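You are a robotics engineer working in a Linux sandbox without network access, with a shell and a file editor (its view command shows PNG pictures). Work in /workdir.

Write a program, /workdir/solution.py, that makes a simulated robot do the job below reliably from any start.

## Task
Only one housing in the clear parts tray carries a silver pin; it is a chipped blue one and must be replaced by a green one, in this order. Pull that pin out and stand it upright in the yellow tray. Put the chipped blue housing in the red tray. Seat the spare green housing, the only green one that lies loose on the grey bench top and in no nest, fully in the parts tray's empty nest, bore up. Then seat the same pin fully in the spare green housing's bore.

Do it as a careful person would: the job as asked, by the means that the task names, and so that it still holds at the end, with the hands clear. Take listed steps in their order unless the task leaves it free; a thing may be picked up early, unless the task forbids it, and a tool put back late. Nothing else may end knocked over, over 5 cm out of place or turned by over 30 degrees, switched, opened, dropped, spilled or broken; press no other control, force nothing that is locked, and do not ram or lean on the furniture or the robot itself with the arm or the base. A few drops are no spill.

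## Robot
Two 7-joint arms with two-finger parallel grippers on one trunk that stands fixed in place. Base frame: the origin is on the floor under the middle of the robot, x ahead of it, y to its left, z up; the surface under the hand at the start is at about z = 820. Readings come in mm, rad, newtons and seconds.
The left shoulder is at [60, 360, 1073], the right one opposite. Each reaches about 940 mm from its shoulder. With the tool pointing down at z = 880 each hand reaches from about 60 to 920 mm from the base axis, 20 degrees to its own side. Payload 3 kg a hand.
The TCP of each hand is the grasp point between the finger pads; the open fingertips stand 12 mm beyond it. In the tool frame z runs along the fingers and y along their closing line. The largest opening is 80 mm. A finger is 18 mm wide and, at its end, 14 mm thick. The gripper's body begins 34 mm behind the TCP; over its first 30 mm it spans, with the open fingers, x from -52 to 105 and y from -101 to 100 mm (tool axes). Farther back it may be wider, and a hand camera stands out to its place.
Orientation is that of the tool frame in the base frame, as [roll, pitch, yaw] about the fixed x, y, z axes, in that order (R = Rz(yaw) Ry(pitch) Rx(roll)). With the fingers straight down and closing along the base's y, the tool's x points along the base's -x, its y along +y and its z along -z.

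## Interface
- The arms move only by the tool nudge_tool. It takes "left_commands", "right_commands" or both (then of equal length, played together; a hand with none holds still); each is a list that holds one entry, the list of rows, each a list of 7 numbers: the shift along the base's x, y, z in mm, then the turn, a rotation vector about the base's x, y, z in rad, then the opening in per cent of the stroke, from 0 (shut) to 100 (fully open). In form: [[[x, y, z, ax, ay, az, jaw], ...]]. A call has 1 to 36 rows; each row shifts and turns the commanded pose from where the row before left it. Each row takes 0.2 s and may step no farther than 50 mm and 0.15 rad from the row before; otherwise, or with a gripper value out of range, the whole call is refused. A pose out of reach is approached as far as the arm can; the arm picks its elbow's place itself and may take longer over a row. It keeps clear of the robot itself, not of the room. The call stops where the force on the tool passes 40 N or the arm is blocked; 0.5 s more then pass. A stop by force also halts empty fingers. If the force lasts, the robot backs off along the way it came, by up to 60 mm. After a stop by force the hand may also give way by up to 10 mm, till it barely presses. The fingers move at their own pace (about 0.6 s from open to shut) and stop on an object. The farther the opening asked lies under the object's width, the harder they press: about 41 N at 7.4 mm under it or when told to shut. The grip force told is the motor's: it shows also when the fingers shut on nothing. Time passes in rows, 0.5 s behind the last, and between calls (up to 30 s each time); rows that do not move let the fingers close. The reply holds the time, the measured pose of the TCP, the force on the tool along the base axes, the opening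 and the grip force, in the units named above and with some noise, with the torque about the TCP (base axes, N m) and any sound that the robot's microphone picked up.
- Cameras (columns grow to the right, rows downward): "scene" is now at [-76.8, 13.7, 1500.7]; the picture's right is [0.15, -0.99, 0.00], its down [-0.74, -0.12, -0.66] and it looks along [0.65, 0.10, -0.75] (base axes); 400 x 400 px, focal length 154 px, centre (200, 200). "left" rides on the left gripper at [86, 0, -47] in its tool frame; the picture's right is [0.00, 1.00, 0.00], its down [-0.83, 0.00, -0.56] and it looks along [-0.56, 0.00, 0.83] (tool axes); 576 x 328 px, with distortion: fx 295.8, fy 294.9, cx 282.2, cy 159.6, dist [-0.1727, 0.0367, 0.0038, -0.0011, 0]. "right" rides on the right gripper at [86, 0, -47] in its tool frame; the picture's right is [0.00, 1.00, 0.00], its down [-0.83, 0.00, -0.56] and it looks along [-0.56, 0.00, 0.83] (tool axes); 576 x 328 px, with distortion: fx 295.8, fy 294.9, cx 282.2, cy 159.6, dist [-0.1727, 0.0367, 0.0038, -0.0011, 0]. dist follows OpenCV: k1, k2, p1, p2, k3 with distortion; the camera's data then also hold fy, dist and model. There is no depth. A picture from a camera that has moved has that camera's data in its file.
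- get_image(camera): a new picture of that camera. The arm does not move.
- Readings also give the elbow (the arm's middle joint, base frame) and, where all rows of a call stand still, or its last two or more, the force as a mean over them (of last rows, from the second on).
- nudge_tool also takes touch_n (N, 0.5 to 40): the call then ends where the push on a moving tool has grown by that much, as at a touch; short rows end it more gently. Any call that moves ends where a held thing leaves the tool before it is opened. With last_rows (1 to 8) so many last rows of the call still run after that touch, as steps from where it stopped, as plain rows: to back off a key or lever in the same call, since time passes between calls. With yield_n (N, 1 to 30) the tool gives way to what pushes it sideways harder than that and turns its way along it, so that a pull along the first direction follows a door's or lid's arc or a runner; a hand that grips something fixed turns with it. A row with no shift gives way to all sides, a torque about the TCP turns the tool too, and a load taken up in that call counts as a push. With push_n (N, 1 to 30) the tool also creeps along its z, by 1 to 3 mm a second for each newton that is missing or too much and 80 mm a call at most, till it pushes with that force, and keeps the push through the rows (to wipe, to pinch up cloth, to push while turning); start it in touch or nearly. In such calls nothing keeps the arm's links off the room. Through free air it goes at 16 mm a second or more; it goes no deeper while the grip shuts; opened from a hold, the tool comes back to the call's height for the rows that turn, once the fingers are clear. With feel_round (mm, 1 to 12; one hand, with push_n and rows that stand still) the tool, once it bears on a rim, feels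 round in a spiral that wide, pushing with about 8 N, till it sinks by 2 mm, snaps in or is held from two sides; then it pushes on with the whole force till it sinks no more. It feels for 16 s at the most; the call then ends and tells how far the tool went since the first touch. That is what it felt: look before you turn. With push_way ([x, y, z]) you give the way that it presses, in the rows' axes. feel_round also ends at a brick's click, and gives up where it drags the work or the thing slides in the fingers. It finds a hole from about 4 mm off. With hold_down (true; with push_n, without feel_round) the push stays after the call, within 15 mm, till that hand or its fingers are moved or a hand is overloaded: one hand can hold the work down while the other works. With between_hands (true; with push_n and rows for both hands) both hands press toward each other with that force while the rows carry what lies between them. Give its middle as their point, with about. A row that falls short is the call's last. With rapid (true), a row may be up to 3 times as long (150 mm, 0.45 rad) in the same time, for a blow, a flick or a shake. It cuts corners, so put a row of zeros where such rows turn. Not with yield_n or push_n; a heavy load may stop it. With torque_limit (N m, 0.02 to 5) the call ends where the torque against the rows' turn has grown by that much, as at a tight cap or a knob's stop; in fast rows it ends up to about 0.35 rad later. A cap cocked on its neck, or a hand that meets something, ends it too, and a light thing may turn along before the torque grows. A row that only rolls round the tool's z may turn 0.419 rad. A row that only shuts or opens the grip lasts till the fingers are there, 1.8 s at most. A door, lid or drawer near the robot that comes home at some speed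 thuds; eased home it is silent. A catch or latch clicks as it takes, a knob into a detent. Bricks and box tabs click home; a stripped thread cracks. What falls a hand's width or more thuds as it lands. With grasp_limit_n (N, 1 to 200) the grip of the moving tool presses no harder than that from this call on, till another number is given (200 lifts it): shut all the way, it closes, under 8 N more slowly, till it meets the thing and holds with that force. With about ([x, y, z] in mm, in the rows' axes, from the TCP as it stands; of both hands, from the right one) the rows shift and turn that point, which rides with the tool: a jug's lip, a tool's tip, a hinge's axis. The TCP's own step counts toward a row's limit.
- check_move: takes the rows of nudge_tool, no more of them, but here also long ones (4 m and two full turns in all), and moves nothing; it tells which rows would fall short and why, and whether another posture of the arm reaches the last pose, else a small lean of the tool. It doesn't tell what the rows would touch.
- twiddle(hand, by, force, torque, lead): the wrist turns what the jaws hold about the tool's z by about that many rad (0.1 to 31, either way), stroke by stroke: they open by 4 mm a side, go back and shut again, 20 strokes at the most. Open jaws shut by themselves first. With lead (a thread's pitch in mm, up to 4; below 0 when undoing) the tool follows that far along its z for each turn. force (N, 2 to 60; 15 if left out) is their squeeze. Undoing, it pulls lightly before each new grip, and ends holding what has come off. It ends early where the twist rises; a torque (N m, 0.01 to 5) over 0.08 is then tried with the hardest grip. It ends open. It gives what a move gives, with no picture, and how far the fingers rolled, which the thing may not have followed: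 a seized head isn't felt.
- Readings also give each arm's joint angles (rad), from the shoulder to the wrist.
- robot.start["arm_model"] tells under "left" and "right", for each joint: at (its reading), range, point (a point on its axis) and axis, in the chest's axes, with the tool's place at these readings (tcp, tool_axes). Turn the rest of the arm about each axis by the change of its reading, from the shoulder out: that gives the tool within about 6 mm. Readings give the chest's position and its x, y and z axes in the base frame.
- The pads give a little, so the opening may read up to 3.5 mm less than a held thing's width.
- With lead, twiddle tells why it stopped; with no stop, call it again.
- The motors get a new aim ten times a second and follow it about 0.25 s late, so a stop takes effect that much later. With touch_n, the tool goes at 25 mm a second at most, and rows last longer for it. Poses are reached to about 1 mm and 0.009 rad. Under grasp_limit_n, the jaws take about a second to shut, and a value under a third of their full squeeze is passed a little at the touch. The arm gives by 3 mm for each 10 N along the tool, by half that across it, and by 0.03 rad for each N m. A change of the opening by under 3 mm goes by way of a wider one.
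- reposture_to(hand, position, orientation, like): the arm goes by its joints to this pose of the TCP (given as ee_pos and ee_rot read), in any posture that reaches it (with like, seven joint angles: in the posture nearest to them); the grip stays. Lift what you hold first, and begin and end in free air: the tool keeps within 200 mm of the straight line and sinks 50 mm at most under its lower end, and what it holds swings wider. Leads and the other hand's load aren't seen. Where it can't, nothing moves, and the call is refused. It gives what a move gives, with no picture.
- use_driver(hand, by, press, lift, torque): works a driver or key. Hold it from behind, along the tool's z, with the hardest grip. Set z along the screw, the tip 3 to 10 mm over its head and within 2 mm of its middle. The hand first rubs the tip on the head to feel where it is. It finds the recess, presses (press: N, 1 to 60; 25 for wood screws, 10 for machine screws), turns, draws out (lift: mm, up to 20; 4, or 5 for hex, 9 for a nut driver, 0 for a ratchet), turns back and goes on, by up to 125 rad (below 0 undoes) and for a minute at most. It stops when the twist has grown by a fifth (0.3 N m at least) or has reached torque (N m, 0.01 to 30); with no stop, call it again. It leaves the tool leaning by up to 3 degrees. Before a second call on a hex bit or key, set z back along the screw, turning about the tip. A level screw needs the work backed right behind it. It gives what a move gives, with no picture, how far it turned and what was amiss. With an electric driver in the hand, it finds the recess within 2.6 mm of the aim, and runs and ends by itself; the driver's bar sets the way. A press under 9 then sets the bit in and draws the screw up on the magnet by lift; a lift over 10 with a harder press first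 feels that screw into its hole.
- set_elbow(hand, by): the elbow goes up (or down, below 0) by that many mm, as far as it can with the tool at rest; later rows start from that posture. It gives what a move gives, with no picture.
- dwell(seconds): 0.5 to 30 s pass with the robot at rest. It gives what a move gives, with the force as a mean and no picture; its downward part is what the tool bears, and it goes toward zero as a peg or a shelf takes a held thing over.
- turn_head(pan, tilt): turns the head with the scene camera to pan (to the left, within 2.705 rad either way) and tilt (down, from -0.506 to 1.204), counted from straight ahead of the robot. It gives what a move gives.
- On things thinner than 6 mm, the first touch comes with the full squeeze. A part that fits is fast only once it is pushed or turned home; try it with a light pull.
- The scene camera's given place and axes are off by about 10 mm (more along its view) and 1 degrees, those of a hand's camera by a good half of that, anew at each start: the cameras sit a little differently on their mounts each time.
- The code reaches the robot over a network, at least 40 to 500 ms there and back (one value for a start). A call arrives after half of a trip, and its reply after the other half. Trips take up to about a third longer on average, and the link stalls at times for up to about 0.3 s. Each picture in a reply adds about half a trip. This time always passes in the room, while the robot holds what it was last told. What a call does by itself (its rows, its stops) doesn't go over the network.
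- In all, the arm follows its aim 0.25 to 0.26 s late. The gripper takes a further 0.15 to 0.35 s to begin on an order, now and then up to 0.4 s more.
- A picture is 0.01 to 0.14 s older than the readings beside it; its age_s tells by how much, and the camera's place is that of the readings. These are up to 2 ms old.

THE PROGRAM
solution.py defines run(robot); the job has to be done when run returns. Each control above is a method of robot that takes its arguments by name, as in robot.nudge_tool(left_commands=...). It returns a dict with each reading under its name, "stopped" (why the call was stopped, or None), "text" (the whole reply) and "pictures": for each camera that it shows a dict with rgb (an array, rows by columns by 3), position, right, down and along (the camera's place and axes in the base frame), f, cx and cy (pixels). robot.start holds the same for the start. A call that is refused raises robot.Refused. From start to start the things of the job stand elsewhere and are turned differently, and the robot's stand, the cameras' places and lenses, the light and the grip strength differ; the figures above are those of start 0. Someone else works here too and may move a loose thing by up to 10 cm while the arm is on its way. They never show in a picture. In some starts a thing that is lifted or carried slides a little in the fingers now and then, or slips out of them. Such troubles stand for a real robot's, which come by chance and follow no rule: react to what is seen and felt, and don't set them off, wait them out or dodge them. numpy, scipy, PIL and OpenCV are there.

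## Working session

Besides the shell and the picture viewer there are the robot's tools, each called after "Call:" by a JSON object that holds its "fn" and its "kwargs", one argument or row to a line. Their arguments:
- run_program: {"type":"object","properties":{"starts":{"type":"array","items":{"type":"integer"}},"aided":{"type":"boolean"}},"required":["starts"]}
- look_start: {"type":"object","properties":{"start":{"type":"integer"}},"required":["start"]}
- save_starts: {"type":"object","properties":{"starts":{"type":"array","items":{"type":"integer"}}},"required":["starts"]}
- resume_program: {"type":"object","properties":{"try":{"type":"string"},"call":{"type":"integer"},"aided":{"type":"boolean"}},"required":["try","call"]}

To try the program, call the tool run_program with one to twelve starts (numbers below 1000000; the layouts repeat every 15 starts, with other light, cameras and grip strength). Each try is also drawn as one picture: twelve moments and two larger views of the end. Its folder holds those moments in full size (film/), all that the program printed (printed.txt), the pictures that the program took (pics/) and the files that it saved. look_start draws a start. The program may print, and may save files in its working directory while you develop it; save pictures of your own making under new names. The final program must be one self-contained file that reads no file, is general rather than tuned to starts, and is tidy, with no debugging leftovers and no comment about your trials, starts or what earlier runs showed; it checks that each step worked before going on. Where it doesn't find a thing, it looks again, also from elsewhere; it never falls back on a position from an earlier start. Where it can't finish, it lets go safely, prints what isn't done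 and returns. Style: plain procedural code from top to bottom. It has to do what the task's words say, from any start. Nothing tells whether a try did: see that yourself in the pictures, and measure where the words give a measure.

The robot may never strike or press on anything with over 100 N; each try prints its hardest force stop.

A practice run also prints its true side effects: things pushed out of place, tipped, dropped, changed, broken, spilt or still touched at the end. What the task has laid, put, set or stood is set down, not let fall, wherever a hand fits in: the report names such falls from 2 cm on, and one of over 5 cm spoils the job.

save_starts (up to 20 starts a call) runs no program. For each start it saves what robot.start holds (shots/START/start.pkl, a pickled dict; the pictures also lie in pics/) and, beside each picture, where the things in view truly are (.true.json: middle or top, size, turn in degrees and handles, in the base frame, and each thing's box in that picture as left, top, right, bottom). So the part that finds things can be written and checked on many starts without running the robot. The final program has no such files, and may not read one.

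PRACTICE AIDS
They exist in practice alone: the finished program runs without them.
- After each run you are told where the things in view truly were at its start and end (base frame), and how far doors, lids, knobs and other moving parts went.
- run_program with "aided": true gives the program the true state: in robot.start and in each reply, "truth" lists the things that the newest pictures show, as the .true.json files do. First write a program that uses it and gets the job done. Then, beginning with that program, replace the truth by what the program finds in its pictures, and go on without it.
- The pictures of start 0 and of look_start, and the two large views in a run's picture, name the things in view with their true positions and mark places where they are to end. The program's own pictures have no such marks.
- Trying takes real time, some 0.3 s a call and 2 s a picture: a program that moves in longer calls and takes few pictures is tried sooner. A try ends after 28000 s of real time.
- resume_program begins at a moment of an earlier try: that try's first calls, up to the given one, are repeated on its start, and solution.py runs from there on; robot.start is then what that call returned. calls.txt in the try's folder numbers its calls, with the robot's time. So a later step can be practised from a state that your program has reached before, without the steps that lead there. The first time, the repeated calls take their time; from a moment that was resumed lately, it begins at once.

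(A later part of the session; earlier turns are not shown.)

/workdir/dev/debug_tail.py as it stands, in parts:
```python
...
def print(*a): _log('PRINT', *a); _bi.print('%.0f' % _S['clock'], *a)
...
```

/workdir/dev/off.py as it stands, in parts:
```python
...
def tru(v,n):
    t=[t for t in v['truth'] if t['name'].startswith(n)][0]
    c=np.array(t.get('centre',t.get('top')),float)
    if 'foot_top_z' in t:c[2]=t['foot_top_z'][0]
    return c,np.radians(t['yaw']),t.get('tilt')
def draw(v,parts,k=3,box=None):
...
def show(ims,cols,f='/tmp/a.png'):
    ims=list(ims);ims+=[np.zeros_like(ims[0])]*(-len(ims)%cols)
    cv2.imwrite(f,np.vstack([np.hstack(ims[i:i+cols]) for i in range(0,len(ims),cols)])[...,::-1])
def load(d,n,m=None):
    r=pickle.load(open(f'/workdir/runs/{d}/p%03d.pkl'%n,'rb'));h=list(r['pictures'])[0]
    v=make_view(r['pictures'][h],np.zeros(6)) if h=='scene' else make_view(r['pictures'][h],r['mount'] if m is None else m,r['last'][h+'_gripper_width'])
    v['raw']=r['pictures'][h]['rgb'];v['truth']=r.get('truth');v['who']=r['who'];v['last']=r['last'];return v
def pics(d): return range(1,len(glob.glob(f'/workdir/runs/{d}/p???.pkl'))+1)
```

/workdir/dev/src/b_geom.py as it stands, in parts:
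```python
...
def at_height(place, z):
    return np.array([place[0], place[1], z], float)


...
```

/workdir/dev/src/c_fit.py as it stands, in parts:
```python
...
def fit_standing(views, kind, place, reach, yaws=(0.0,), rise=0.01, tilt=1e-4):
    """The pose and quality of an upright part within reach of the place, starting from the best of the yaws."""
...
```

```bash
cd /workdir/dev; cat src/d_move.py src/e_find.py
```

```text
# ---------------------------------------------------------------- moving a hand

def hand_rot(heading, lean):
    """The tool's orientation with the fingers leaning toward the heading, and the camera on that side."""
    return turn(UP * heading) @ turn([0.0, -lean, 0.0]) @ np.diag([1.0, -1.0, -1.0])


def reading(job, name):
    return job["reply"][job["hand"] + "_" + name]


def arm(job):
    return job["arms"][job["hand"]]


def hand_pose(job):
    """The tool's orientation, place, heading and lean as measured."""
    rot = Rotation.from_euler("xyz", reading(job, "ee_rot")).as_matrix()
    heading = nearest_angle(np.arctan2(rot[0, 1], -rot[1, 1]), arm(job)["heading"])
    return rot, reading(job, "ee_pos") + arm(job)["offset"], heading, np.arctan2(rot[2, 0], -rot[2, 2])


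def shoulder(job):
    return SHOULDER * (1, SIDE[job["hand"]], 1)


def radial(job, place):
    """The heading from the shoulder to the place."""
    return float(np.arctan2(*(place - shoulder(job))[1::-1]))


def rows_to(job, waypoints, step, angle=0.125):
    """Rows that take the tool straight through waypoints given as (place, heading, lean)."""
    rot, *last = hand_pose(job)
    rows = []
    for point in waypoints:
        shift, swing, nod = [new - old for new, old in zip(point, last)]
        count = int(max(np.linalg.norm(shift) / step, np.hypot(swing, nod) / angle)) + 1
        for k in range(1, count + 1):
            new = hand_rot(last[1] + swing * k / count, last[2] + nod * k / count)
            rows.append([*shift / count, *Rotation.from_matrix(new @ rot.T).as_rotvec(), arm(job)["jaw"]])
            rot = new
        last = point
    return np.array(rows).tolist()


def play(job, rows, **options):
    """Play rows on the working hand. Returns whether they ended at a touch; any other stop is an error."""
    for first in range(0, len(rows), 36):
        commands = {job["hand"] + "_commands": [rows[first:first + 36]]}
        job["reply"] = job["robot"].nudge_tool(**commands, **options)
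        arm(job)["heading"] += sum(row[5] for row in rows[first:first + 36]) / 2
        arm(job)["heading"] = hand_pose(job)[2]
        stopped = job["reply"]["stopped"]
        if job["held"] and reading(job, "gripper_width") < 10:
            part, job["held"] = job["held"], None
            part.update(pose=None, last_seen=hand_pose(job)[1])
            raise RuntimeError(f"the {part['name']} slipped out of the fingers")
        if stopped and ("as much as was asked" in stopped or "feel_round" in options):
            return True
        if stopped:
            raise RuntimeError(stopped)
    return False


def move(job, place, heading=None, lean=None, step=30.0, **options):
    _, _, old_heading, old_lean = hand_pose(job)
    point = (place, old_heading if heading is None else heading, old_lean if lean is None else lean)
    return play(job, rows_to(job, [point], step), **options)


def settle(job, place, heading, lean, within=0.5):
    """Go to a pose close by, and make up for what the arm misses it by."""
    for _ in range(4):
        move(job, place, heading, lean, step=15.0)
        if apart(hand_pose(job)[1], place) < within:
            break
    if np.linalg.norm(hand_pose(job)[1] - place) > 4:
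        raise RuntimeError("the hand does not reach its place")


def set_jaw(job, opening):
    """Open the fingers to so many mm, or shut them."""
    arm(job)["jaw"] = float(np.clip(opening / 0.8, 0, 100))
    play(job, [[0.0] * 6 + [arm(job)["jaw"]]] * 2)


def hub(job, z):
    """The free place in front of the nest, where the hand can turn all the way round."""
    return at_height(job["station"] + (-360, -60, 0), z)


def route(job, place, heading, lean):
    """Waypoints over everything on the bench. Wide turns, and ways into or out of the station, go by the hub."""
    _, start, old_heading, old_lean = hand_pose(job)
    z = CARRY_Z + GRIP_HEIGHT[job["held"]["kind"]] if job["held"] else TRAVEL_Z
    points = [(at_height(start, z), old_heading, old_lean)] if start[2] < z - 3 else []
    if job["station"] is not None:
        via = hub(job, max(z, (start[2] + place[2]) / 2))
        if abs(heading - old_heading) > 2.0:
            points += [(via, old_heading, old_lean), (via, heading, lean)]
        elif (start[0] > via[0] + 15) != (place[0] > via[0] + 15):
            points.append((via, heading, lean) if place[0] > start[0] else (via, old_heading, old_lean))
    if place[2] < z - 3:
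        points.append((at_height(place, z), heading, lean))
    return points + [(place, heading, lean)]


def travel(job, place, heading, lean=LEAN):
    step = 30.0 if job["held"] else 45.0
    if apart(place, shoulder(job)) > 700 and np.abs(reading(job, "joint angles")[:5:2]).max() > 1.8:
        play(job, rows_to(job, route(job, hub(job, 1080.0), heading, lean), step))
        job["reply"] = job["robot"].reposture_to(hand=job["hand"], position=reading(job, "ee_pos"),
                                                 orientation=reading(job, "ee_rot"), like=ELBOW_UP)
    play(job, rows_to(job, route(job, place, heading, lean), step))


def in_reach(job, waypoints):
    rows = rows_to(job, waypoints, 150.0, 0.4)
    return "every row is in reach" in job["robot"].check_move(**{job["hand"] + "_commands": [rows]})["text"]


def park(job):
    """Take the working hand to its side, out of the head camera's sight of the bench."""
    side = SIDE[job["hand"]]
    if apart(hand_pose(job)[1], PARK * (1, side, 1)) > 20:
        travel(job, PARK * (1, side, 1), side * np.pi / 3, 0.0)


def use_hand(job, hand):
    if hand != job["hand"]:
        park(job)
        job["hand"] = hand


def look(job):
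    """A view from the working hand's camera. It also ties the tool's readings to that camera."""
    picture = job["robot"].get_image(camera=job["hand"])["pictures"][job["hand"]]
    view = make_view(picture, arm(job)["mount"], reading(job, "gripper_width"))
    arm(job)["offset"] = view["tool"][1] - reading(job, "ee_pos")
    return view


def look_down_on(job, place, heading, height=110.0):
    travel(job, place + UP * height - 45 * outward(heading), heading)
    return look(job)


def look_from_above(job, place, height):
    """A wide view of a place. Near the shoulder the hand stays farther out and looks back."""
    heading, beyond = radial(job, place), max(0.0, 540 - apart(place, shoulder(job)))
    lean = LEAN - min(np.arctan2(beyond, height + 80), 0.6)
    travel(job, place + UP * height + (0.6 * beyond - 45) * outward(heading), heading, lean)
    return look(job)


def look_over_bench(job):
    """A view from the head camera."""
    park(job)
    return make_view(job["robot"].get_image(camera="scene")["pictures"]["scene"], np.zeros(6))


# ---------------------------------------------------------------- finding things

ALL_YAWS = np.radians(np.arange(0, 180, 15))


def neighbours(spot, spots):
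    return sum(20 < apart(spot, other) < 135 for other in spots)


def blue_candidates(scene):
    """Blue housings in the parts tray, those among green ones first."""
    middle = np.array([800.0, 0.0, BENCH_Z + NEST_ABOVE_BENCH + 10])
    greens, blues = [colour_spots(scene, colour, middle, 540.0, 0.12) for colour in ("green", "blue")]
    nested = [spot for spot in blues if neighbours(spot, greens + blues) > 1]
    return sorted(nested, key=lambda spot: neighbours(spot, blues) - neighbours(spot, greens))


def inspect(job, spot):
    """Look at a blue housing from close by. If it carries a pin, measure it, the pin and their nest."""
    use_hand(job, "left" if spot[1] > -20 else "right")
    job["station"], level = spot, BENCH_Z + NEST_ABOVE_BENCH
    views = [look_from_above(job, at_height(spot, level) - 20 * outward(radial(job, spot)), 180.0)]
    calibrate(views)
    spots = colour_spots(views[0], "blue", spot, 110.0, 0.2)
    if not spots:
        return False
    place = at_height(min(spots, key=lambda other: apart(other, spot)), level)
    place = fit_standing(views, "seated pin", place, 16.0)[0][1]
    heading = radial(job, place)
    views.append(look_down_on(job, place, heading))
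    travel(job, place + UP * 78, heading)
    views.append(look(job))
    greens = [fit_standing(views[:1], "green", at_height(other, level), 10.0, ALL_YAWS)
              for other in colour_spots(views[0], "green", place + UP * 10, 120.0)]
    level, _ = calibrate(views, [pose for pose, quality in greens if quality > 0.4])
    pin, pin_quality = fit_standing(views, "seated pin", at_height(place, level), 6.0)
    nest, nest_quality = fit_standing(views[1:], "nest", pin[1], 4.0, ALL_YAWS)
    if pin_quality < 0.65 or nest_quality < 0.45:
        return False
    job["nest"], job["station"] = nest, nest[1]
    job["pin"].update(pose=pin, last_seen=pin[1])
    job["blue"].update(pose=nest, last_seen=nest[1])
    return True


def find_pinned_housing(job):
    for hand in ("right", "left"):
        use_hand(job, hand)
    job["robot"].turn_head(pan=job["pan"], tilt=0.8)
    job["pan"] = 0.2 - job["pan"]
    job["scene"] = look_over_bench(job)
    if not any(inspect(job, spot) for spot in blue_candidates(job["scene"])[:3]):
        raise RuntimeError("no blue housing with a pin in it was found")


def find_tray(job, colour):
    """Bring the hand over the tray and return the middle of its floor."""
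    bench = np.array([480.0, 0.0, BENCH_Z])
    tray = job["trays"].get(colour) or tray_in_view(job["scene"], colour, bench, 560.0)
    for _ in range(5):
        if tray is None:
            job["scene"] = look_over_bench(job)
            tray = tray_in_view(job["scene"], colour, bench, 560.0)
            continue
        aimed, heading = tray[0], tray_heading(job, tray)
        view = look_down_on(job, aimed, heading, 150.0)
        tray = job["trays"][colour] = tray_in_view(view, colour, aimed, 240.0)
        if tray and apart(tray[0], aimed) < 45 and abs(tray_heading(job, tray) - heading) < 0.2:
            return tray[0]
    raise RuntimeError(f"the {colour} tray was not found")


def tray_heading(job, tray):
    """A heading at which the ends of the gripper's body stay over the tray, not over what stands beside it."""
    across = nearest_angle(tray[1] + np.pi / 2, radial(job, tray[0]) - 0.2, np.pi)
    return across + np.clip(radial(job, tray[0]) - across, -0.7, 0.7)


def in_nest(job, place):
    return apart(place, job["nest"][1]) < 8


def looks_like(job, part, place):
    return "seated pin" if part["kind"] == "pin" and in_nest(job, place) else part["kind"]


def find_on_bench(job, part):
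    """Look for a loose housing round where it was last seen, else where the head camera shows its colour."""
    front = np.array([job["nest"][1][0] - 500, 0.0, BENCH_Z + 10])
    for fresh in (False, True):
        if fresh:
            job["scene"] = look_over_bench(job)
        spots = [spot for spot in colour_spots(job["scene"], part["kind"], front, 420.0, 0.1)
                 if spot[0] < front[0] + 330 and spot[0] > 200 and spot[1] < job["nest"][1][1] + 380]
        for spot in spots[:2]:
            view = look_from_above(job, at_height(spot, BENCH_Z), 190.0)
            for other in colour_spots(view, part["kind"], spot, 150.0):
                pose, quality = fit_standing([view], part["kind"], at_height(other, BENCH_Z), 10.0, ALL_YAWS)
                if quality > 0.35:
                    return pose
    raise RuntimeError(f"the {part['name']} was not found")


def locate(job, part):
    """Find a part whose place is not known."""
    if part["kind"] == "green" and part["last_seen"] is None:
        part["pose"] = find_on_bench(job, part)
    else:
        job["scene"] = look_over_bench(job)
        raise RuntimeError(f"the {part['name']} was not found")
```

```bash
cd /workdir/dev; cat src/f_job.py; cat debug_tail.py build.sh off.py res.py lg.sh mont.py
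```

```text
# ---------------------------------------------------------------- handling parts

def grasp_heading(job, part):
    """A heading to take the part with; the spare must then fit the nest with the hand reaching outward."""
    rot, place = part["pose"]
    straight = radial(job, place)
    if part["kind"] != "green":
        tray = job["trays"].get("yellow")
        return tray_heading(job, tray) if tray and apart(tray[0], place) < 100 else straight
    fitting = radial(job, job["nest"][1]) + yaw_of(rot) - yaw_of(job["nest"][0])
    side = SIDE[job["hand"]]
    best = nearest_angle(fitting, straight + side * 1.1 * (not in_nest(job, place)), np.pi)
    options = [best + side * turned + slack for slack in (0.0, 0.2, -0.2) for turned in (0.0, np.pi)]
    for heading in sorted(options, key=lambda option: apart(place - 100 * outward(option), shoulder(job)) < 330):
        if in_reach(job, route(job, place + UP * GRIP_HEIGHT["green"], heading, LEAN)):
            return heading
    raise RuntimeError(f"the {part['name']} is out of reach")


def look_again(job, part, reach):
    """Refine a standing part's pose in a new view; its place is forgotten if it is no longer there."""
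    rot, place = part["pose"]
    pose, quality = fit_standing([look(job)], looks_like(job, part, place), place, reach, [yaw_of(rot)])
    if quality < 0.35:
        part["pose"] = None
        raise RuntimeError(f"the {part['name']} is no longer where it was")
    part["pose"] = pose
    return pose[1] + UP * GRIP_HEIGHT[part["kind"]]


def pick(job, part):
    """Take the part from above, unless it is in the hand already."""
    if job["held"] is part:
        return
    if part["pose"] is None:
        locate(job, part)
    kind, heading = part["kind"], grasp_heading(job, part)
    arm(job)["jaw"] = (GRIP_WIDTH[kind] + 13) / 0.8
    travel(job, part["pose"][1] + UP * (GRIP_HEIGHT[kind] + 40), heading)
    grip = look_again(job, part, 10.0)
    settle(job, grip + UP * 26, heading, LEAN, 1.5)
    if move(job, grip + UP * 7, heading, LEAN, step=5.0, touch_n=6):
        raise RuntimeError(f"the hand met something on its way down to the {part['name']}")
    grip = look_again(job, part, 4.0)
    settle(job, grip + UP * 6, heading, LEAN, 0.8)
    move(job, grip, heading, LEAN, step=2.0, touch_n=3)
    set_jaw(job, 0)
    if abs(reading(job, "gripper_width") - GRIP_WIDTH[kind]) > 2.5:
        set_jaw(job, GRIP_WIDTH[kind] + 26)
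        raise RuntimeError(f"the fingers did not shut on the {part['name']}")
    tool = hand_pose(job)[:2]
    rot, foot = compose(invert(tool), part["pose"])
    part.update(grasp=(rot, foot * (1, 0, 1)), pose=None)
    job["held"] = part
    move(job, tool[1] + UP * 30, heading, LEAN, step=8.0)


def look_in_hand(job):
    """Measure how the held part sits in the fingers now, and return its pose in the base frame."""
    part, view = job["held"], look(job)
    kind, spread = part["kind"], [3, 1, 3, 0.015, 0.1, 0.05]
    grasp, quality = fit_pose([view], kind, part["grasp"], spread, held=True)
    if quality < 0.75:
        rot, foot = part["grasp"]
        shifts = grid(span(15.0, 1.5), [0.0], span(15.0, 1.5))
        nods = [turn([0.0, angle, 0.0]) for angle in span(0.21, 0.07)]
        guesses = [(nod @ rot @ turn(UP * yaw), nod @ foot)
                   for nod in nods for yaw in ([0.0] if kind == "pin" else span(0.6, 0.1))]
        scores = np.array([shift_scores(view, kind, compose(view["tool"], guess), shifts @ view["tool"][0].T)
                           for guess in guesses])
        for g in np.argsort(-scores.max(1))[:3]:
            other = fit_pose([view], kind, (guesses[g][0], guesses[g][1] + shifts[scores[g].argmax()]), spread, True)
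            if other[1] > quality + 0.03:
                grasp, quality = other
    if quality > 0.4:
        part["grasp"] = grasp
    return compose(view["tool"], part["grasp"])


def hand_for(job, place, yaw=None):
    """The hand's place, heading and lean that hold the part upright with its foot at the place."""
    rot, foot = job["held"]["grasp"]
    heading, lean = hand_pose(job)[2], np.arctan2(rot[0, 2], -rot[2, 2])
    if yaw is not None:
        heading = nearest_angle(yaw - yaw_of(hand_rot(0.0, lean) @ rot), heading, np.pi)
    return place - hand_rot(heading, lean) @ foot, heading, lean


def lower(job, place, rim=0.0, yaw=None):
    """Lower the held part till it stands at the place, passing a rim of that height. Returns its pose."""
    for _ in range(3):
        move(job, *hand_for(job, place + UP * (rim + 16), yaw), step=20.0)
        look_in_hand(job)
        if rim:
            settle(job, *hand_for(job, place + UP * (rim + 6), yaw), within=0.8)
            look_in_hand(job)
            settle(job, *hand_for(job, place + UP * (rim + 2.5), yaw), within=0.4)
        touched = press_down(job, place)
        pose = look_in_hand(job)
        if rim and pose[1][2] > place[2] + 2.2:
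            play(job, [[0.0] * 7] * 2, push_n=10, push_way=[0, 0, -1], feel_round=4)
            touched = press_down(job, place)
            pose = look_in_hand(job)
        if touched and pose[1][2] < place[2] + (2.2 if rim else 4.0) and tilt_of(pose[0]) < 0.1:
            return pose
        move(job, hand_pose(job)[1] + UP * (rim + 10), step=8.0)
    raise RuntimeError(f"the {job['held']['name']} does not go all the way down")


def press_down(job, place):
    """Go straight down till the held part touches, at most a little below the place."""
    drop = compose(hand_pose(job)[:2], job["held"]["grasp"])[1][2] - place[2] + 7
    return play(job, [[0.0, 0.0, -2.5, 0.0, 0.0, 0.0, 0.0]] * max(int(drop / 2.5), 2), touch_n=4)


def let_go(job, pose):
    """Open the fingers, rise, and measure from two views how the part stands."""
    part, job["held"] = job["held"], None
    part["last_seen"] = pose[1]
    set_jaw(job, GRIP_WIDTH[part["kind"]] + 22)
    _, place, heading, lean = hand_pose(job)
    move(job, place + UP * 40, heading, lean, step=12.0)
    views = [look(job), look_down_on(job, pose[1], heading)]
    kind = looks_like(job, part, pose[1])
    found, quality = fit_standing(views, kind, pose[1], 4.0, [yaw_of(pose[0])], 3.0, 1e-4 if "pin" in kind else 0.05)
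    if quality < 0.35:
        raise RuntimeError(f"the {part['name']} does not stand where it was set down")
    part["pose"] = found
    return found


# ---------------------------------------------------------------- the job

def put_in_tray(job, part, colour):
    pick(job, part)
    floor = find_tray(job, colour)
    travel(job, *hand_for(job, floor + UP * 60))
    _, place = let_go(job, lower(job, floor))
    tray = job["trays"][colour]
    if apart(place, tray[0]) > 30 or abs(place[2] - floor[2]) > 5:
        raise RuntimeError(f"the {part['name']} does not stand on the floor of the {colour} tray")
    part["pose"] = (part["pose"][0], at_height(place, floor[2]))


def stand_pin_in_yellow_tray(job):
    put_in_tray(job, job["pin"], "yellow")


def put_blue_in_red_tray(job):
    put_in_tray(job, job["blue"], "red")


def look_at_nest(job, kind, pose):
    """Measure the nest, or the housing in it, past the part in the hand."""
    view = look_down_on(job, pose[1], radial(job, pose[1]), 100.0)
    found, quality = fit_standing([view], kind, pose[1], 5.0, [yaw_of(pose[0])])
    if quality < 0.35:
        raise RuntimeError("the nest is not as it should be")
    return found


def seat_green_in_nest(job):
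    pick(job, job["green"])
    nest = job["nest"] = look_at_nest(job, "nest", job["nest"])
    look_in_hand(job)
    rot, place = let_go(job, lower(job, nest[1], NEST_RIM, yaw_of(nest[0])))
    if apart(place, nest[1]) > 3.5 or place[2] > nest[1][2] + 2.2 or tilt_of(rot) > 0.055:
        raise RuntimeError("the spare does not lie flat in the nest")
    job["green"]["pose"] = (turn(UP * yaw_of(rot)), at_height(place, nest[1][2]))


def seat_pin_in_green(job):
    pick(job, job["pin"])
    bore = look_at_nest(job, "green", job["green"]["pose"])[1]
    look_in_hand(job)
    _, place = let_go(job, lower(job, bore, HEIGHT["green"]))
    if apart(place, bore) > 4 or place[2] > bore[2] + 3:
        raise RuntimeError("the pin is not all the way in the bore")


STEPS = [("finding the housing with the pin", find_pinned_housing),
         ("standing the pin in the yellow tray", stand_pin_in_yellow_tray),
         ("putting the chipped housing in the red tray", put_blue_in_red_tray),
         ("seating the spare housing in the nest", seat_green_in_nest),
         ("seating the pin in the spare housing", seat_pin_in_green)]


def attempt(job, words, step, tries):
    for _ in range(tries):
        try:
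            step(job)
            return True
        except (RuntimeError, job["robot"].Refused) as trouble:
            print(f"{words}: {trouble}")
    return False


def clear_hands(job):
    """Set down what is still held, and take the hand away from the work."""
    if job["held"]:
        place = np.array([job["nest"][1][0] - 500, job["nest"][1][1] - 150, BENCH_Z])
        travel(job, place + UP * 90, radial(job, place))
        move(job, place + UP * 16, step=3.0, touch_n=4)
        job["held"] = None
        set_jaw(job, 80)
    park(job)


def run(robot):
    job = {"robot": robot, "reply": robot.start, "hand": "right", "held": None, "nest": None, "station": None, "trays": {}, "pan": 0.0,
           "arms": {hand: {"mount": np.zeros(6), "offset": np.zeros(3), "heading": side * np.pi, "jaw": 100.0}
                    for hand, side in SIDE.items()}}
    for kind, name in (("pin", "pin"), ("blue", "chipped housing"), ("green", "spare housing")):
        job[kind] = {"kind": kind, "name": name, "pose": None, "last_seen": None}
    left = list(STEPS)
    while left and attempt(job, *left[0], ATTEMPTS):
        left.pop(0)
    attempt(job, "clearing the hands", clear_hands, 3)
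    print("Not done: " + "; ".join(words for words, _ in left) if left else "The job is done.")


# ---- dev only
import pickle as _pk, sys as _sys, traceback as _tb, builtins as _bi
np.set_printoptions(precision=1, suppress=True, linewidth=200)
_LOG = open('log.txt', 'w', buffering=1)
_S = {'n': 0, 'call': 0, 'truth': None, 'clock': 0}
def _log(*a): _LOG.write(' '.join(map(str, a)) + '\n')
def print(*a): _log('PRINT', *a); _bi.print('%.0f' % _S['clock'], *a)
def _who():
    return '>'.join(f.name for f in _tb.extract_stack()[:-2] if f.name in globals() and not f.name.startswith('_') and f.name not in ('run', 'attempt', 'play', 'look', 'put_in_tray'))[-44:]
def _things():
    return ' '.join('%s%s y%s t%s' % (t['name'][:5], [round(x) for x in t['centre']], t['yaw'], t['tilt']) for t in _S['truth'] or [] if t['name'][:5] in ('short', 'chipp', 'spare'))
class _Robot:
    def __init__(s, r): s.r = r; s.start = r.start; s.Refused = r.Refused
    def __getattr__(s, name):
        def call(**kw):
            _S['call'] += 1
            r = getattr(s.r, name)(**kw); job = _S.get('job')
            if r.get('truth'): _S['truth'] = r['truth']
            _S['clock'] = r.get('clock', _S['clock'])
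            if name == 'get_image':
                _S['n'] += 1; h = job['hand']
                _pk.dump(dict(pictures=r['pictures'], truth=r.get('truth'), last={k: v for k, v in job['reply'].items() if k not in ('pictures', 'truth', 'arm_model')}, mount=job['arms'][h]['mount'].copy(), who=_who()), open('p%03d.pkl' % _S['n'], 'wb'))
                _log('#%d   PIC %d' % (_S['call'], _S['n']), _who(), _things() if r.get('truth') else '')
            elif name == 'nudge_tool':
                h = job['hand']; rows = np.array(kw[h + '_commands'][0]); e = r[h + '_ee_rot']
                _log('#%d %.1f' % (_S['call'], r['clock']), _who(), h[0], len(rows), np.array(r[h + '_ee_pos']), 'miss', np.array(r[h + '_ee_pos']) - job['reply'][h + '_ee_pos'] - rows[:, :3].sum(0), 'h%.1f l%.1f' % (np.degrees(e[2]), -np.degrees(e[1])), 'F', r[h + '_contact_force'], 'w', r[h + '_gripper_width'], 'q', np.array(r[h + '_joint angles']), (r['stopped'] or '')[:110].replace('the force on the tool changed by as much as was asked', 'TOUCH')[15:60], [l for l in r['text'].split('\n') if not l.startswith(('left', 'right', 'chest', 'head', 'clock', 'stop'))] or '')
            else:
                _log('#%d' % _S['call'], name, r['text'][:160] if name == 'check_move' else '')
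            return r
        return call
def _wrap(name):
    f = globals()[name]
    def g(*a, **k):
        r = f(*a, **k)
        if name == 'fit_pose':
            p = compose(a[0][0]['tool'], r[0]) if k.get('held') or len(a) > 4 else r[0]
            _log('        fit', a[1], 'x%d' % len(a[0]), p[1], 'yaw %.1f tilt %.1f q %.2f' % (np.degrees(yaw_of(p[0])), np.degrees(tilt_of(p[0])), r[1]), r[0][1] if k.get('held') else '')
        elif name == 'calibrate': _log('        cal z %.1f q %.2f' % r, a[0][0]['mount'][:3], a[0][0]['mount'][3:] * 1e3)
        else: _log('       ', name, [x for x in a if isinstance(x, str)], str(r).replace('array', '')[:300])
        return r
    globals()[name] = g
for _n in ('fit_pose', 'calibrate', 'tray_in_view', 'blue_candidates'): _wrap(_n)
_attempt = attempt
def attempt(job, *a):
    _S['job'] = job
    return _attempt(job, *a)
_run = run
def run(robot):
    try: _run(_Robot(robot))
    except Exception: _log(_tb.format_exc()); raise
#!/bin/sh
cd /workdir/dev; cat src/*.py > /workdir/solution.py
[ "$1" = final ] || cat debug_tail.py >> /workdir/solution.py
[ -n "$2" ] && cat "$2" >> /workdir/solution.py
python3 -m pyflakes /workdir/solution.py 2>/dev/null; python3 -c "import ast;ast.parse(open('/workdir/solution.py').read())"; wc -l /workdir/solution.py
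import glob,pickle,time,os,sys
import numpy as np
np.set_printoptions(precision=2,suppress=True,linewidth=190)
for _f in sorted(glob.glob('/workdir/dev/src/*.py')): exec(open(_f).read())
def load_old(d,n,m):
    r=pickle.load(open(glob.glob(f'/workdir/runs/{d}/p??_{n}.pkl')[0],'rb'));h=list(r['pictures'])[0]
    v=make_view(r['pictures'][h],m,r['last'][h+'_gripper_width']);v['raw']=r['pictures'][h]['rgb'];v['truth']=r.get('truth');return v
def tru(v,n):
    t=[t for t in v['truth'] if t['name'].startswith(n)][0]
    c=np.array(t.get('centre',t.get('top')),float)
    if 'foot_top_z' in t:c[2]=t['foot_top_z'][0]
    return c,np.radians(t['yaw']),t.get('tilt')
def draw(v,parts,k=3,box=None):
    im=cv2.resize(v['raw'],None,fx=k,fy=k,interpolation=cv2.INTER_CUBIC);P=[]
    for kind,pose in parts:
        pts,_=outline(v,kind,pose)
        if len(pts)==0:continue
        uv=project(v,apply(pose,pts));P.append(uv)
        for p in uv:cv2.circle(im,tuple(np.round(p*k+(k-1)/2).astype(int)),1,(255,0,0),-1)
    if box:
        c=np.vstack(P).mean(0) if P else np.array([288,164.]);x=int(np.clip(c[0]-box/2,0,576-box))*k;y=int(np.clip(c[1]-box/2,0,328-box))*k;im=im[y:y+box*k,x:x+box*k]
    return im
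def show(ims,cols,f='/tmp/a.png'):
    ims=list(ims);ims+=[np.zeros_like(ims[0])]*(-len(ims)%cols)
    cv2.imwrite(f,np.vstack([np.hstack(ims[i:i+cols]) for i in range(0,len(ims),cols)])[...,::-1])
def load(d,n,m=None):
    r=pickle.load(open(f'/workdir/runs/{d}/p%03d.pkl'%n,'rb'));h=list(r['pictures'])[0]
    v=make_view(r['pictures'][h],np.zeros(6)) if h=='scene' else make_view(r['pictures'][h],r['mount'] if m is None else m,r['last'][h+'_gripper_width'])
    v['raw']=r['pictures'][h]['rgb'];v['truth']=r.get('truth');v['who']=r['who'];v['last']=r['last'];return v
def pics(d): return range(1,len(glob.glob(f'/workdir/runs/{d}/p???.pkl'))+1)
import sys,glob,re
for d in sorted(glob.glob(f'/workdir/runs/{sys.argv[1]}_*'),key=lambda s:int(re.search(r'start(\d+)',s).group(1))):
    L=open(d+'/log.txt').read().split('\n')
    print(d.split('/')[-1],'pics',sum('PIC' in l for l in L),'feel',sum('first touch' in l for l in L),'repost',sum('reposture' in l for l in L),[l.split('short[')[1] for l in L if 'short[' in l][-1:])
    for l in L:
        if l.startswith('PRINT') or 'Error' in l:print('    ',l[6:150])
#!/bin/sh
# lg.sh run pattern before after
grep -m1 -B${3:-0} -A${4:-30} -e "$2" /workdir/runs/$1/log.txt | sed -E 's/ chipp\[[^]]*\] y[-0-9.]* t[0-9]*//; s/ q \[[^]]*\]//; s/[a-z_]*>([a-z_]+>[a-z_]+) /\1 /;s/ +/ /g; s/; the commanded.*//' | cut -c1-${5:-170}
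import sys,pickle,cv2,numpy as np
def load(f):
    if f.endswith('.pkl'):
        d=pickle.load(open(f,'rb'));return list(d['pictures'].values())[0]['rgb'][...,::-1]
    return cv2.imread(f)
cols=int(sys.argv[1]);sc=float(sys.argv[2]);fs=sys.argv[3:]
ims=[cv2.resize(load(f),None,fx=sc,fy=sc,interpolation=cv2.INTER_CUBIC if sc>1 else cv2.INTER_AREA) for f in fs]
H=max(i.shape[0] for i in ims);W=max(i.shape[1] for i in ims)
rows=(len(ims)+cols-1)//cols;M=np.zeros((rows*H,cols*W,3),np.uint8)
for k,i in enumerate(ims):
    i=i.copy();cv2.putText(i,'/'.join(fs[k].split('/')[-3:]).replace('/pics','').replace('runs/',''),(3,14),0,.45,(0,255,255),1)
    M[k//cols*H:k//cols*H+i.shape[0],k%cols*W:k%cols*W+i.shape[1]]=i
cv2.imwrite('/tmp/a.png',M)
```

```bash
cd /workdir; ls runs | tail -20; ls runs/008_start9 | head -60; ls; ls shots | head -30
```

```text
002_start2
003_start2
004_start2
005_start0
005_start10
005_start11
005_start3
005_start5
005_start9
006_start9
007_start0
007_start11
007_start3
007_start9
008_start0
008_start10
008_start11
008_start3
008_start9
calls.txt
film
film.png
log.txt
p001.pkl
p002.pkl
p003.pkl
p004.pkl
p005.pkl
p006.pkl
p007.pkl
p008.pkl
p009.pkl
p010.pkl
p011.pkl
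p012.pkl
p013.pkl
p014.pkl
p015.pkl
p016.pkl
p017.pkl
p018.pkl
p019.pkl
p020.pkl
p021.pkl
p022.pkl
p023.pkl
p024.pkl
p025.pkl
p026.pkl
p027.pkl
p028.pkl
p029.pkl
p030.pkl
p031.pkl
p032.pkl
p033.pkl
p034.pkl
p035.pkl
p036.pkl
pics
printed.txt
solution.py
dev
pics
runs
shots
solution.py
start0
0
1
10
11
12
13
14
2
3
4
5
6
7
8
9
```

Call:
{"fn": "look_start", "kwargs": {
  "start": 9
}}

```text
clock: 0.0
left_ee_pos: [587.2, 332.8, 1146.4]
left_ee_rot: [3.141, 0.0, -3.141]
left_contact_force: [0.5, 0.0, 1.1]
left_wrist_torque: [-0.01, -0.01, 0.01]
left_gripper_width: 79.9
left_grasp_force: 0.1
left_joint angles: [0.0, -0.103, 0.051, 1.993, 0.005, 1.251, 0.047]
left_elbow: [109.9, 357.2, 1397.4]
right_ee_pos: [528.0, -243.9, 1200.7]
right_ee_rot: [-3.142, 0.0, 3.141]
right_contact_force: [0.5, -0.2, -0.6]
right_wrist_torque: [0.0, 0.06, -0.01]
right_gripper_width: 79.8
right_grasp_force: 0.0
right_joint angles: [0.112, -0.253, 0.115, 2.012, 0.03, 1.381, 0.22]
right_elbow: [58.8, -350.0, 1400.7]
chest position: [0.1, 0.1, 1073.0]
chest axes: [[1.0, -0.0002, 0.0], [0.0002, 1.0, 0.0], [0.0, 0.0, 1.0]]
head pan, tilt: [-0.072, 0.757]
pictures: runs/009_start9/pics/000_scene.png, runs/009_start9/pics/000_right.png, runs/009_start9/pics/000_left.png
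```

View /workdir/runs/008_start9/film.png

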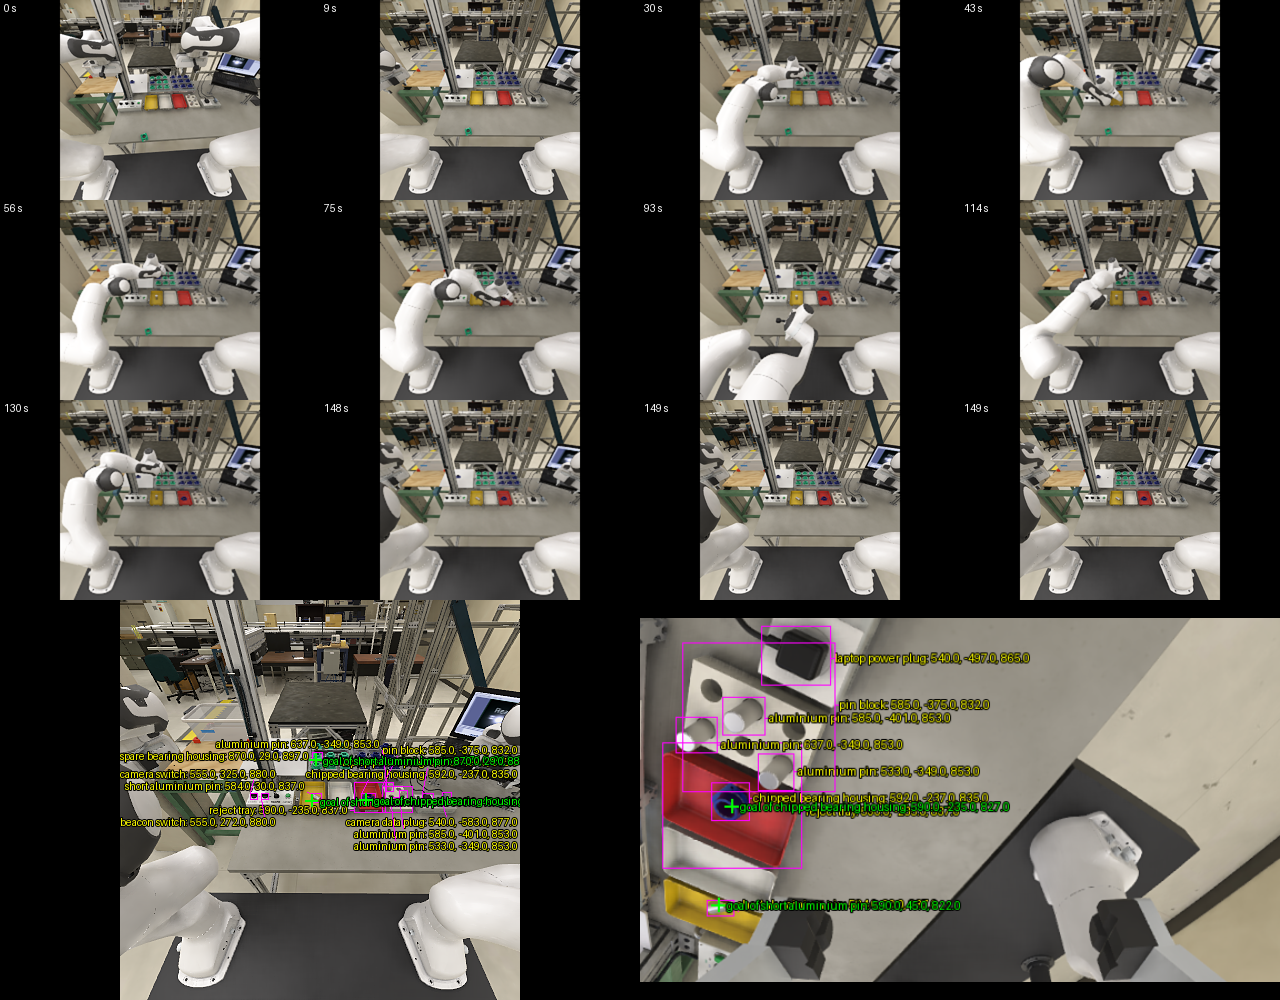

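```bash
cd /workdir/dev; ./lg.sh 008_start9 "slipped" 12 3 200; echo; ./lg.sh 008_start10 "slipped" 10 3 200; echo; grep -n "slipped" ../runs/00*/log.txt; cat ../runs/008_start9/printed.txt | tail -20
```

```text
#93 PIC 31 pick>look_again short[593, 43, 848] y-118.0 t0 spare[870, 29, 897] y-90.0 t0
 fit pin x1 [592.4 43.2 824. ] yaw -15.2 tilt 0.0 q 0.75 
#94 133.8 seat_pin_in_green>settle>move l 1 [593. 43.5 889.7] miss [0.7 0.5 0.2] h-50.3 l28.8 F [-0.5, 0.5, 0.0] w 37.2 
#95 135.3 pick>move l 4 [592.7 42.2 871.6] miss [ 0.4 -0.8 1.1] h-49.6 l29.1 F [-0.8, -0.3, 0.1] w 37.2 
#96 PIC 32 pick>look_again short[593, 43, 848] y-118.0 t0 spare[870, 29, 897] y-90.0 t0
 fit pin x1 [592.3 43.3 824. ] yaw 0.1 tilt 0.0 q 0.62 
#97 136.4 seat_pin_in_green>settle>move l 1 [591. 43.5 869.1] miss [-1.4 0.6 -1.1] h-50.1 l29.1 F [0.3, -0.1, 0.5] w 37.2 
#98 137.3 seat_pin_in_green>settle>move l 1 [592.1 42.6 870. ] miss [-0.3 -0.3 -0.2] h-49.6 l29.1 F [0.2, 0.4, 0.1] w 37.2 
#99 138.5 pick>move l 3 [593.4 43.5 864.3] miss [1. 0.6 0.1] h-50.1 l29.0 F [0.3, -0.6, -0.7] w 37.2 
#100 140.0 pick>set_jaw l 2 [593.5 43.4 864.5] miss [ 0.1 -0.1 0.2] h-50.1 l29.1 F [0.9, -0.5, -0.2] w 24.4 
#101 141.4 pick>move l 4 [593.4 44.2 894.3] miss [-0.1 0.8 -0.2] h-50.1 l29.0 F [0.6, 0.1, -0.6] w 24.4 
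#102 143.4 in_in_green>look_down_on>travel l 11 [661.4 43.4 973.8] miss [-167.8 -2.7 -13.4] h-41.9 l28.3 F [0.3, -0.6, -0.8] w 0.0 7 (left hand): the held thing left the tool; 
PRINT seating the pin in the spare housing: the pin slipped out of the fingers
#103 148.0 reen>pick>locate>park>travel l 20 [ 399.5 541.3 1130.5] miss [-0.6 1.7 0.3] h60.2 l-0.0 F [-0.2, 0.3, 0.2] w 0.0 
#104 PIC 33 eat_pin_in_green>locate>look_over_bench short[584, 30, 837] y-40.0 t90 spare[870, 29, 897] y-90.0 t0
PRINT seating the pin in the spare housing: the pin was not found

 fit green x1 [280.5 218.8 820. ] yaw 127.6 tilt 0.0 q 0.77 
#61 115.0 seat_green_in_nest>settle>move l 1 [281.2 219.3 867.3] miss [0.7 0.2 0.3] h-170.0 l28.9 F [-1.1, -0.9, 0.1] w 52.8 
#62 116.7 pick>move l 4 [281.5 218.9 847.7] miss [ 1. -0.2 -0.3] h-169.7 l28.7 F [-0.4, 0.2, -0.2] w 52.8 
#63 PIC 21 pick>look_again short[589, 143, 848] y-123.0 t0 spare[280, 219, 830] y127.0 t0
 fit green x1 [280.5 218.9 820. ] yaw 127.3 tilt 0.0 q 0.67 
#64 118.6 seat_green_in_nest>settle>move l 1 [280.4 219.8 847.5] miss [-0.4 0.3 0.4] h-169.6 l29.2 F [0.0, 0.4, -0.4] w 52.8 
#65 120.2 pick>move l 4 [281.6 219.9 841.4] miss [0.8 0.4 0.3] h-170.5 l28.8 F [-0.1, 0.2, 0.0] w 52.8 
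#66 122.4 pick>set_jaw l 2 [281.5 219.9 841.4] miss [-0.1 0. 0. ] h-170.5 l28.8 F [0.4, 0.1, 0.0] w 40.1 
#67 124.1 pick>move l 4 [281.1 218.8 871.2] miss [-0.4 -1.1 -0.2] h-169.6 l29.0 F [0.1, -0.4, -1.3] w 40.1 
#68 126.2 een_in_nest>look_down_on>travel l 36 [330.2 187. 951.5] miss [-180.3 117.8 0.4] h-169.4 l29.2 F [1.8, -0.7, 0.2] w 0.0 7 (left hand): the held thing left the tool; 
PRINT seating the spare housing in the nest: the spare housing slipped out of the fingers
#69 134.3 nest>pick>locate>park>travel l 36 [ 409.1 498.3 1120.4] miss [-1.3 0.6 -1.1] h59.7 l-0.0 F [0.1, -0.4, 0.5] w 0.0 
#70 135.5 nest>pick>locate>park>travel l 1 [ 400.3 541. 1129. ] miss [ 1.2 -0.2 0.5] h59.8 l0.1 F [-0.4, -1.4, -0.7] w 0.0 
#71 PIC 22 at_green_in_nest>locate>look_over_bench short[589, 143, 848] y-123.0 t0 spare[275, 215, 830] y131.0 t0

../runs/008_start10/log.txt:103:PRINT seating the spare housing in the nest: the spare housing slipped out of the fingers
../runs/008_start9/log.txt:144:PRINT seating the pin in the spare housing: the pin slipped out of the fingers
143 seating the pin in the spare housing: the pin slipped out of the fingers
148 seating the pin in the spare housing: the pin was not found
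148 seating the pin in the spare housing: the pin was not found
148 seating the pin in the spare housing: the pin was not found
148 seating the pin in the spare housing: the pin was not found
148 Not done: seating the pin in the spare housing
```

```bash
cd /workdir/dev; ./lg.sh 008_start3 "seat_pin_in_green>lower\|pin_in_green>lower" 8 40 190
```

```text
#97 163.2 pick>move r 4 [401.5 -1.5 864.7] miss [ 0.4 -1.6 0.3] h46.6 l28.9 F [0.1, -0.1, 0.3] w 37.8 
#98 164.8 pick>set_jaw r 2 [401.4 -1.4 864.9] miss [-0.1 0.1 0.2] h46.5 l28.9 F [0.0, 0.3, 0.4] w 24.3 
#99 166.5 pick>move r 4 [400.7 -1. 893.4] miss [-0.7 0.4 -1.5] h46.5 l28.9 F [1.1, 0.0, 0.1] w 24.3 
#100 171.3 in_in_green>look_down_on>travel r 20 [830.2 -88.6 987.7] miss [ 2. -3.1 1.6] h19.7 l29.1 F [0.8, 0.4, 0.0] w 24.3 
#101 PIC 31 look_at_nest>look_down_on short[831, -88, 970] y-91.0 t1 spare[871, -70, 897] y90.0 t0
 fit green x1 [870.5 -70.9 885.7] yaw -90.1 tilt 0.0 q 0.47 
#102 PIC 32 seat_pin_in_green>look_in_hand short[831, -88, 971] y-91.0 t1 spare[871, -70, 897] y90.0 t0
 fit pin x1 [830.6 -88.6 944.7] yaw -10.7 tilt 1.2 q 0.90 [-20. -0.1 37.4]
#103 173.9 lower>move r 3 [868.8 -68.7 962.7] miss [-2.3 2.1 -1.9] h19.6 l27.9 F [-1.0, -0.2, 0.3] w 24.3 
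#104 PIC 33 lower>look_in_hand short[869, -69, 946] y-91.0 t1 spare[871, -70, 897] y90.0 t0
 fit pin x1 [868.7 -69.3 921.2] yaw -10.6 tilt 0.5 q 0.98 [-18.8 0. 36.1]
#105 175.4 seat_pin_in_green>settle>move r 1 [870.6 -69.7 954.3] miss [0.2 0.7 1.1] h19.6 l27.9 F [0.2, 0.8, -0.4] w 24.3 
#106 PIC 34 lower>look_in_hand short[871, -70, 937] y-91.0 t1 spare[871, -70, 897] y90.0 t0
 fit pin x1 [870.6 -70. 913.2] yaw -10.6 tilt 0.6 q 1.00 [-18.4 0. 35.7]
#107 177.0 seat_pin_in_green>settle>move r 1 [870. -70.7 948.5] miss [-0.2 -0. -0.7] h19.4 l28.5 F [-0.2, -0.4, -0.3] w 24.3 
#108 180.0 lower>press_down r 11 [870.3 -70.4 928.1] miss [0.3 0.3 7.1] h19.5 l28.5 F [0.4, 0.1, 0.6] w 24.3 11 (right hand): TOUCH
#109 PIC 35 lower>look_in_hand short[871, -70, 911] y-91.0 t0 spare[871, -71, 897] y90.0 t0
 fit pin x1 [871.3 -70.5 884.9] yaw -10.7 tilt 1.8 q 0.59 [-19.3 0. 38. ]
 fit pin x1 [871.7 -70.5 904.7] yaw -10.7 tilt 8.4 q 0.79 
 fit pin x1 [862.9 -73.1 878.6] yaw -11.2 tilt 4.6 q 0.52 
 fit pin x1 [872. -70.1 881.9] yaw -11.1 tilt 4.3 q 0.50 
#110 198.3 seat_pin_in_green>lower r 2 [871.9 -70.5 927.9] miss [ 1.6 -0.1 -0.2] h20.8 l28.9 F [-1.0, 0.9, 6.7] w 24.3 ['the right tool went since the first touch: [1.2, 0.2, 0.0]']
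#111 199.7 lower>press_down r 10 [872.2 -71.6 928. ] miss [ 0.3 -1.1 25.1] h20.8 l29.0 F [0.2, 0.4, 0.2] w 24.3 3 (right hand): TOUCH
#112 PIC 36 lower>look_in_hand short[873, -71, 911] y-90.0 t0 spare[873, -71, 897] y89.0 t0
 fit pin x1 [873.9 -70.7 906.2] yaw -9.8 tilt 8.1 q 0.87 [-8.1 -0.5 19.7]
#113 201.9 lower>move r 4 [871.8 -73.3 957.4] miss [-0.4 -1.7 -0.6] h20.5 l28.4 F [0.4, -0.1, -1.0] w 24.3 
#114 203.1 lower>move r 2 [866.1 -71.7 949. ] miss [0. 1.1 6.1] h21.0 l37.2 F [0.4, -0.5, 5.2] w 24.3 
#115 PIC 37 lower>look_in_hand short[869, -70, 932] y-89.0 t8 spare[873, -72, 897] y89.0 t0
 fit pin x1 [871.2 -70.1 915.1] yaw -9.5 tilt 4.7 q 0.59 [-15.7 -0.1 29.7]
 fit pin x1 [872.2 -69.8 909.1] yaw -9.8 tilt 8.1 q 0.98 
 fit pin x1 [872.5 -69.8 909.3] yaw -7.9 tilt 11.3 q 0.83 
 fit pin x1 [872.2 -69.8 909.1] yaw -9.7 tilt 8.1 q 0.98 
#116 205.2 seat_pin_in_green>settle>move r 2 [869.3 -70.7 947.9] miss [-0.4 0.2 -4.2] h20.5 l29.2 F [1.4, 0.8, 3.1] w 24.3 
PRINT seating the pin in the spare housing: the hand does not reach its place
#117 206.8 in_in_green>look_down_on>travel r 3 [827.2 -86.6 984.7] miss [-1.1 -1.1 -1.7] h19.8 l28.7 F [-0.4, 0.0, -0.8] w 24.3 
#118 PIC 38 look_at_nest>look_down_on short[828, -86, 968] y-91.0 t1 spare[871, -73, 897] y90.0 t0
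 fit green x1 [870.7 -72.7 885.7] yaw -90.1 tilt 0.0 q 0.46 
#119 PIC 39 seat_pin_in_green>look_in_hand short[828, -86, 968] y-91.0 t1 spare[871, -73, 897] y90.0 t0
 fit pin x1 [827.3 -86.8 942.3] yaw -10.7 tilt 0.6 q 0.86 [-19.9 -0. 36.8]
#120 209.3 lower>move r 3 [870.9 -69.9 964.2] miss [0.1 2.3 0.2] h20.1 l28.7 F [0.7, -0.5, -0.1] w 24.3 
#121 PIC 40 lower>look_in_hand short[872, -70, 947] y-91.0 t1 spare[871, -73, 897] y90.0 t0
 fit pin x1 [871.5 -70.6 923.3] yaw -10.8 tilt 0.2 q 1.00 [-18.6 -0. 35.5]
#122 210.9 seat_pin_in_green>settle>move r 1 [871.2 -72.8 952.6] miss [ 1.2 -0.6 0. ] h19.8 l28.9 F [0.1, 1.0, 0.0] w 24.3 
#123 211.9 seat_pin_in_green>settle>move r 1 [870.2 -72.4 953.1] miss [ 0.2 -0.2 0.5] h20.1 l28.6 F [0.3, 0.0, -1.0] w 24.3 
#124 PIC 41 lower>look_in_hand short[871, -72, 936] y-91.0 t1 spare[871, -73, 897] y90.0 t0
 fit pin x1 [870.2 -72.8 912.5] yaw -10.9 tilt 0.1 q 0.93 [-18.7 0. 35.7]
#125 213.4 seat_pin_in_green>settle>move r 1 [870.1 -72.5 948. ] miss [-0.6 -0. -0.8] h19.8 l28.9 F [-1.0, 0.8, -1.1] w 24.3 
#126 214.6 seat_pin_in_green>settle>move r 1 [871.3 -72.7 947.7] miss [ 0.6 -0.2 -1.1] h20.1 l28.6 F [0.0, 0.8, -0.2] w 24.3 
#127 215.6 seat_pin_in_green>settle>move r 1 [870.3 -72.8 949.1] miss [-0.4 -0.3 0.3] h20.1 l28.7 F [0.4, 0.4, 0.5] w 24.3 
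```

```bash
cd /workdir/dev; cat > /tmp/t.py <<'E'
exec(open('off.py').read())
ims=[]
for d in ['008_start3','008_start0','008_start11']:
    for n in pics(d):
        v=load(d,n)
        if 'look_at_nest' in v['who'] and 'green>' in v['who'] or ('look_at_nest' in v['who'] and tru(v,'spare')[0][2]<900 and tru(v,'spare')[0][0]>860):
            c,y,t=tru(v,'spare')
            if c[2]>905: continue
            pose,q=fit_standing([v],'green',at_height(c,886.5),5.0,[y])
            print(d,n,v['who'],pose[1],q)
            ims.append(draw(v,[('green',pose)],3,150));break
show(ims,3)
E
python3 /tmp/t.py
```

```text
008_start3 31 seat_pin_in_green>look_at_nest>look_down_on [870.57 -70.85 886.5 ] 0.5
008_start0 33 seat_pin_in_green>look_at_nest>look_down_on [871.33 129.56 886.5 ] 0.48275861144065857
008_start11 31 seat_pin_in_green>look_at_nest>look_down_on [870.95 178.89 886.5 ] 0.47413793206214905
```

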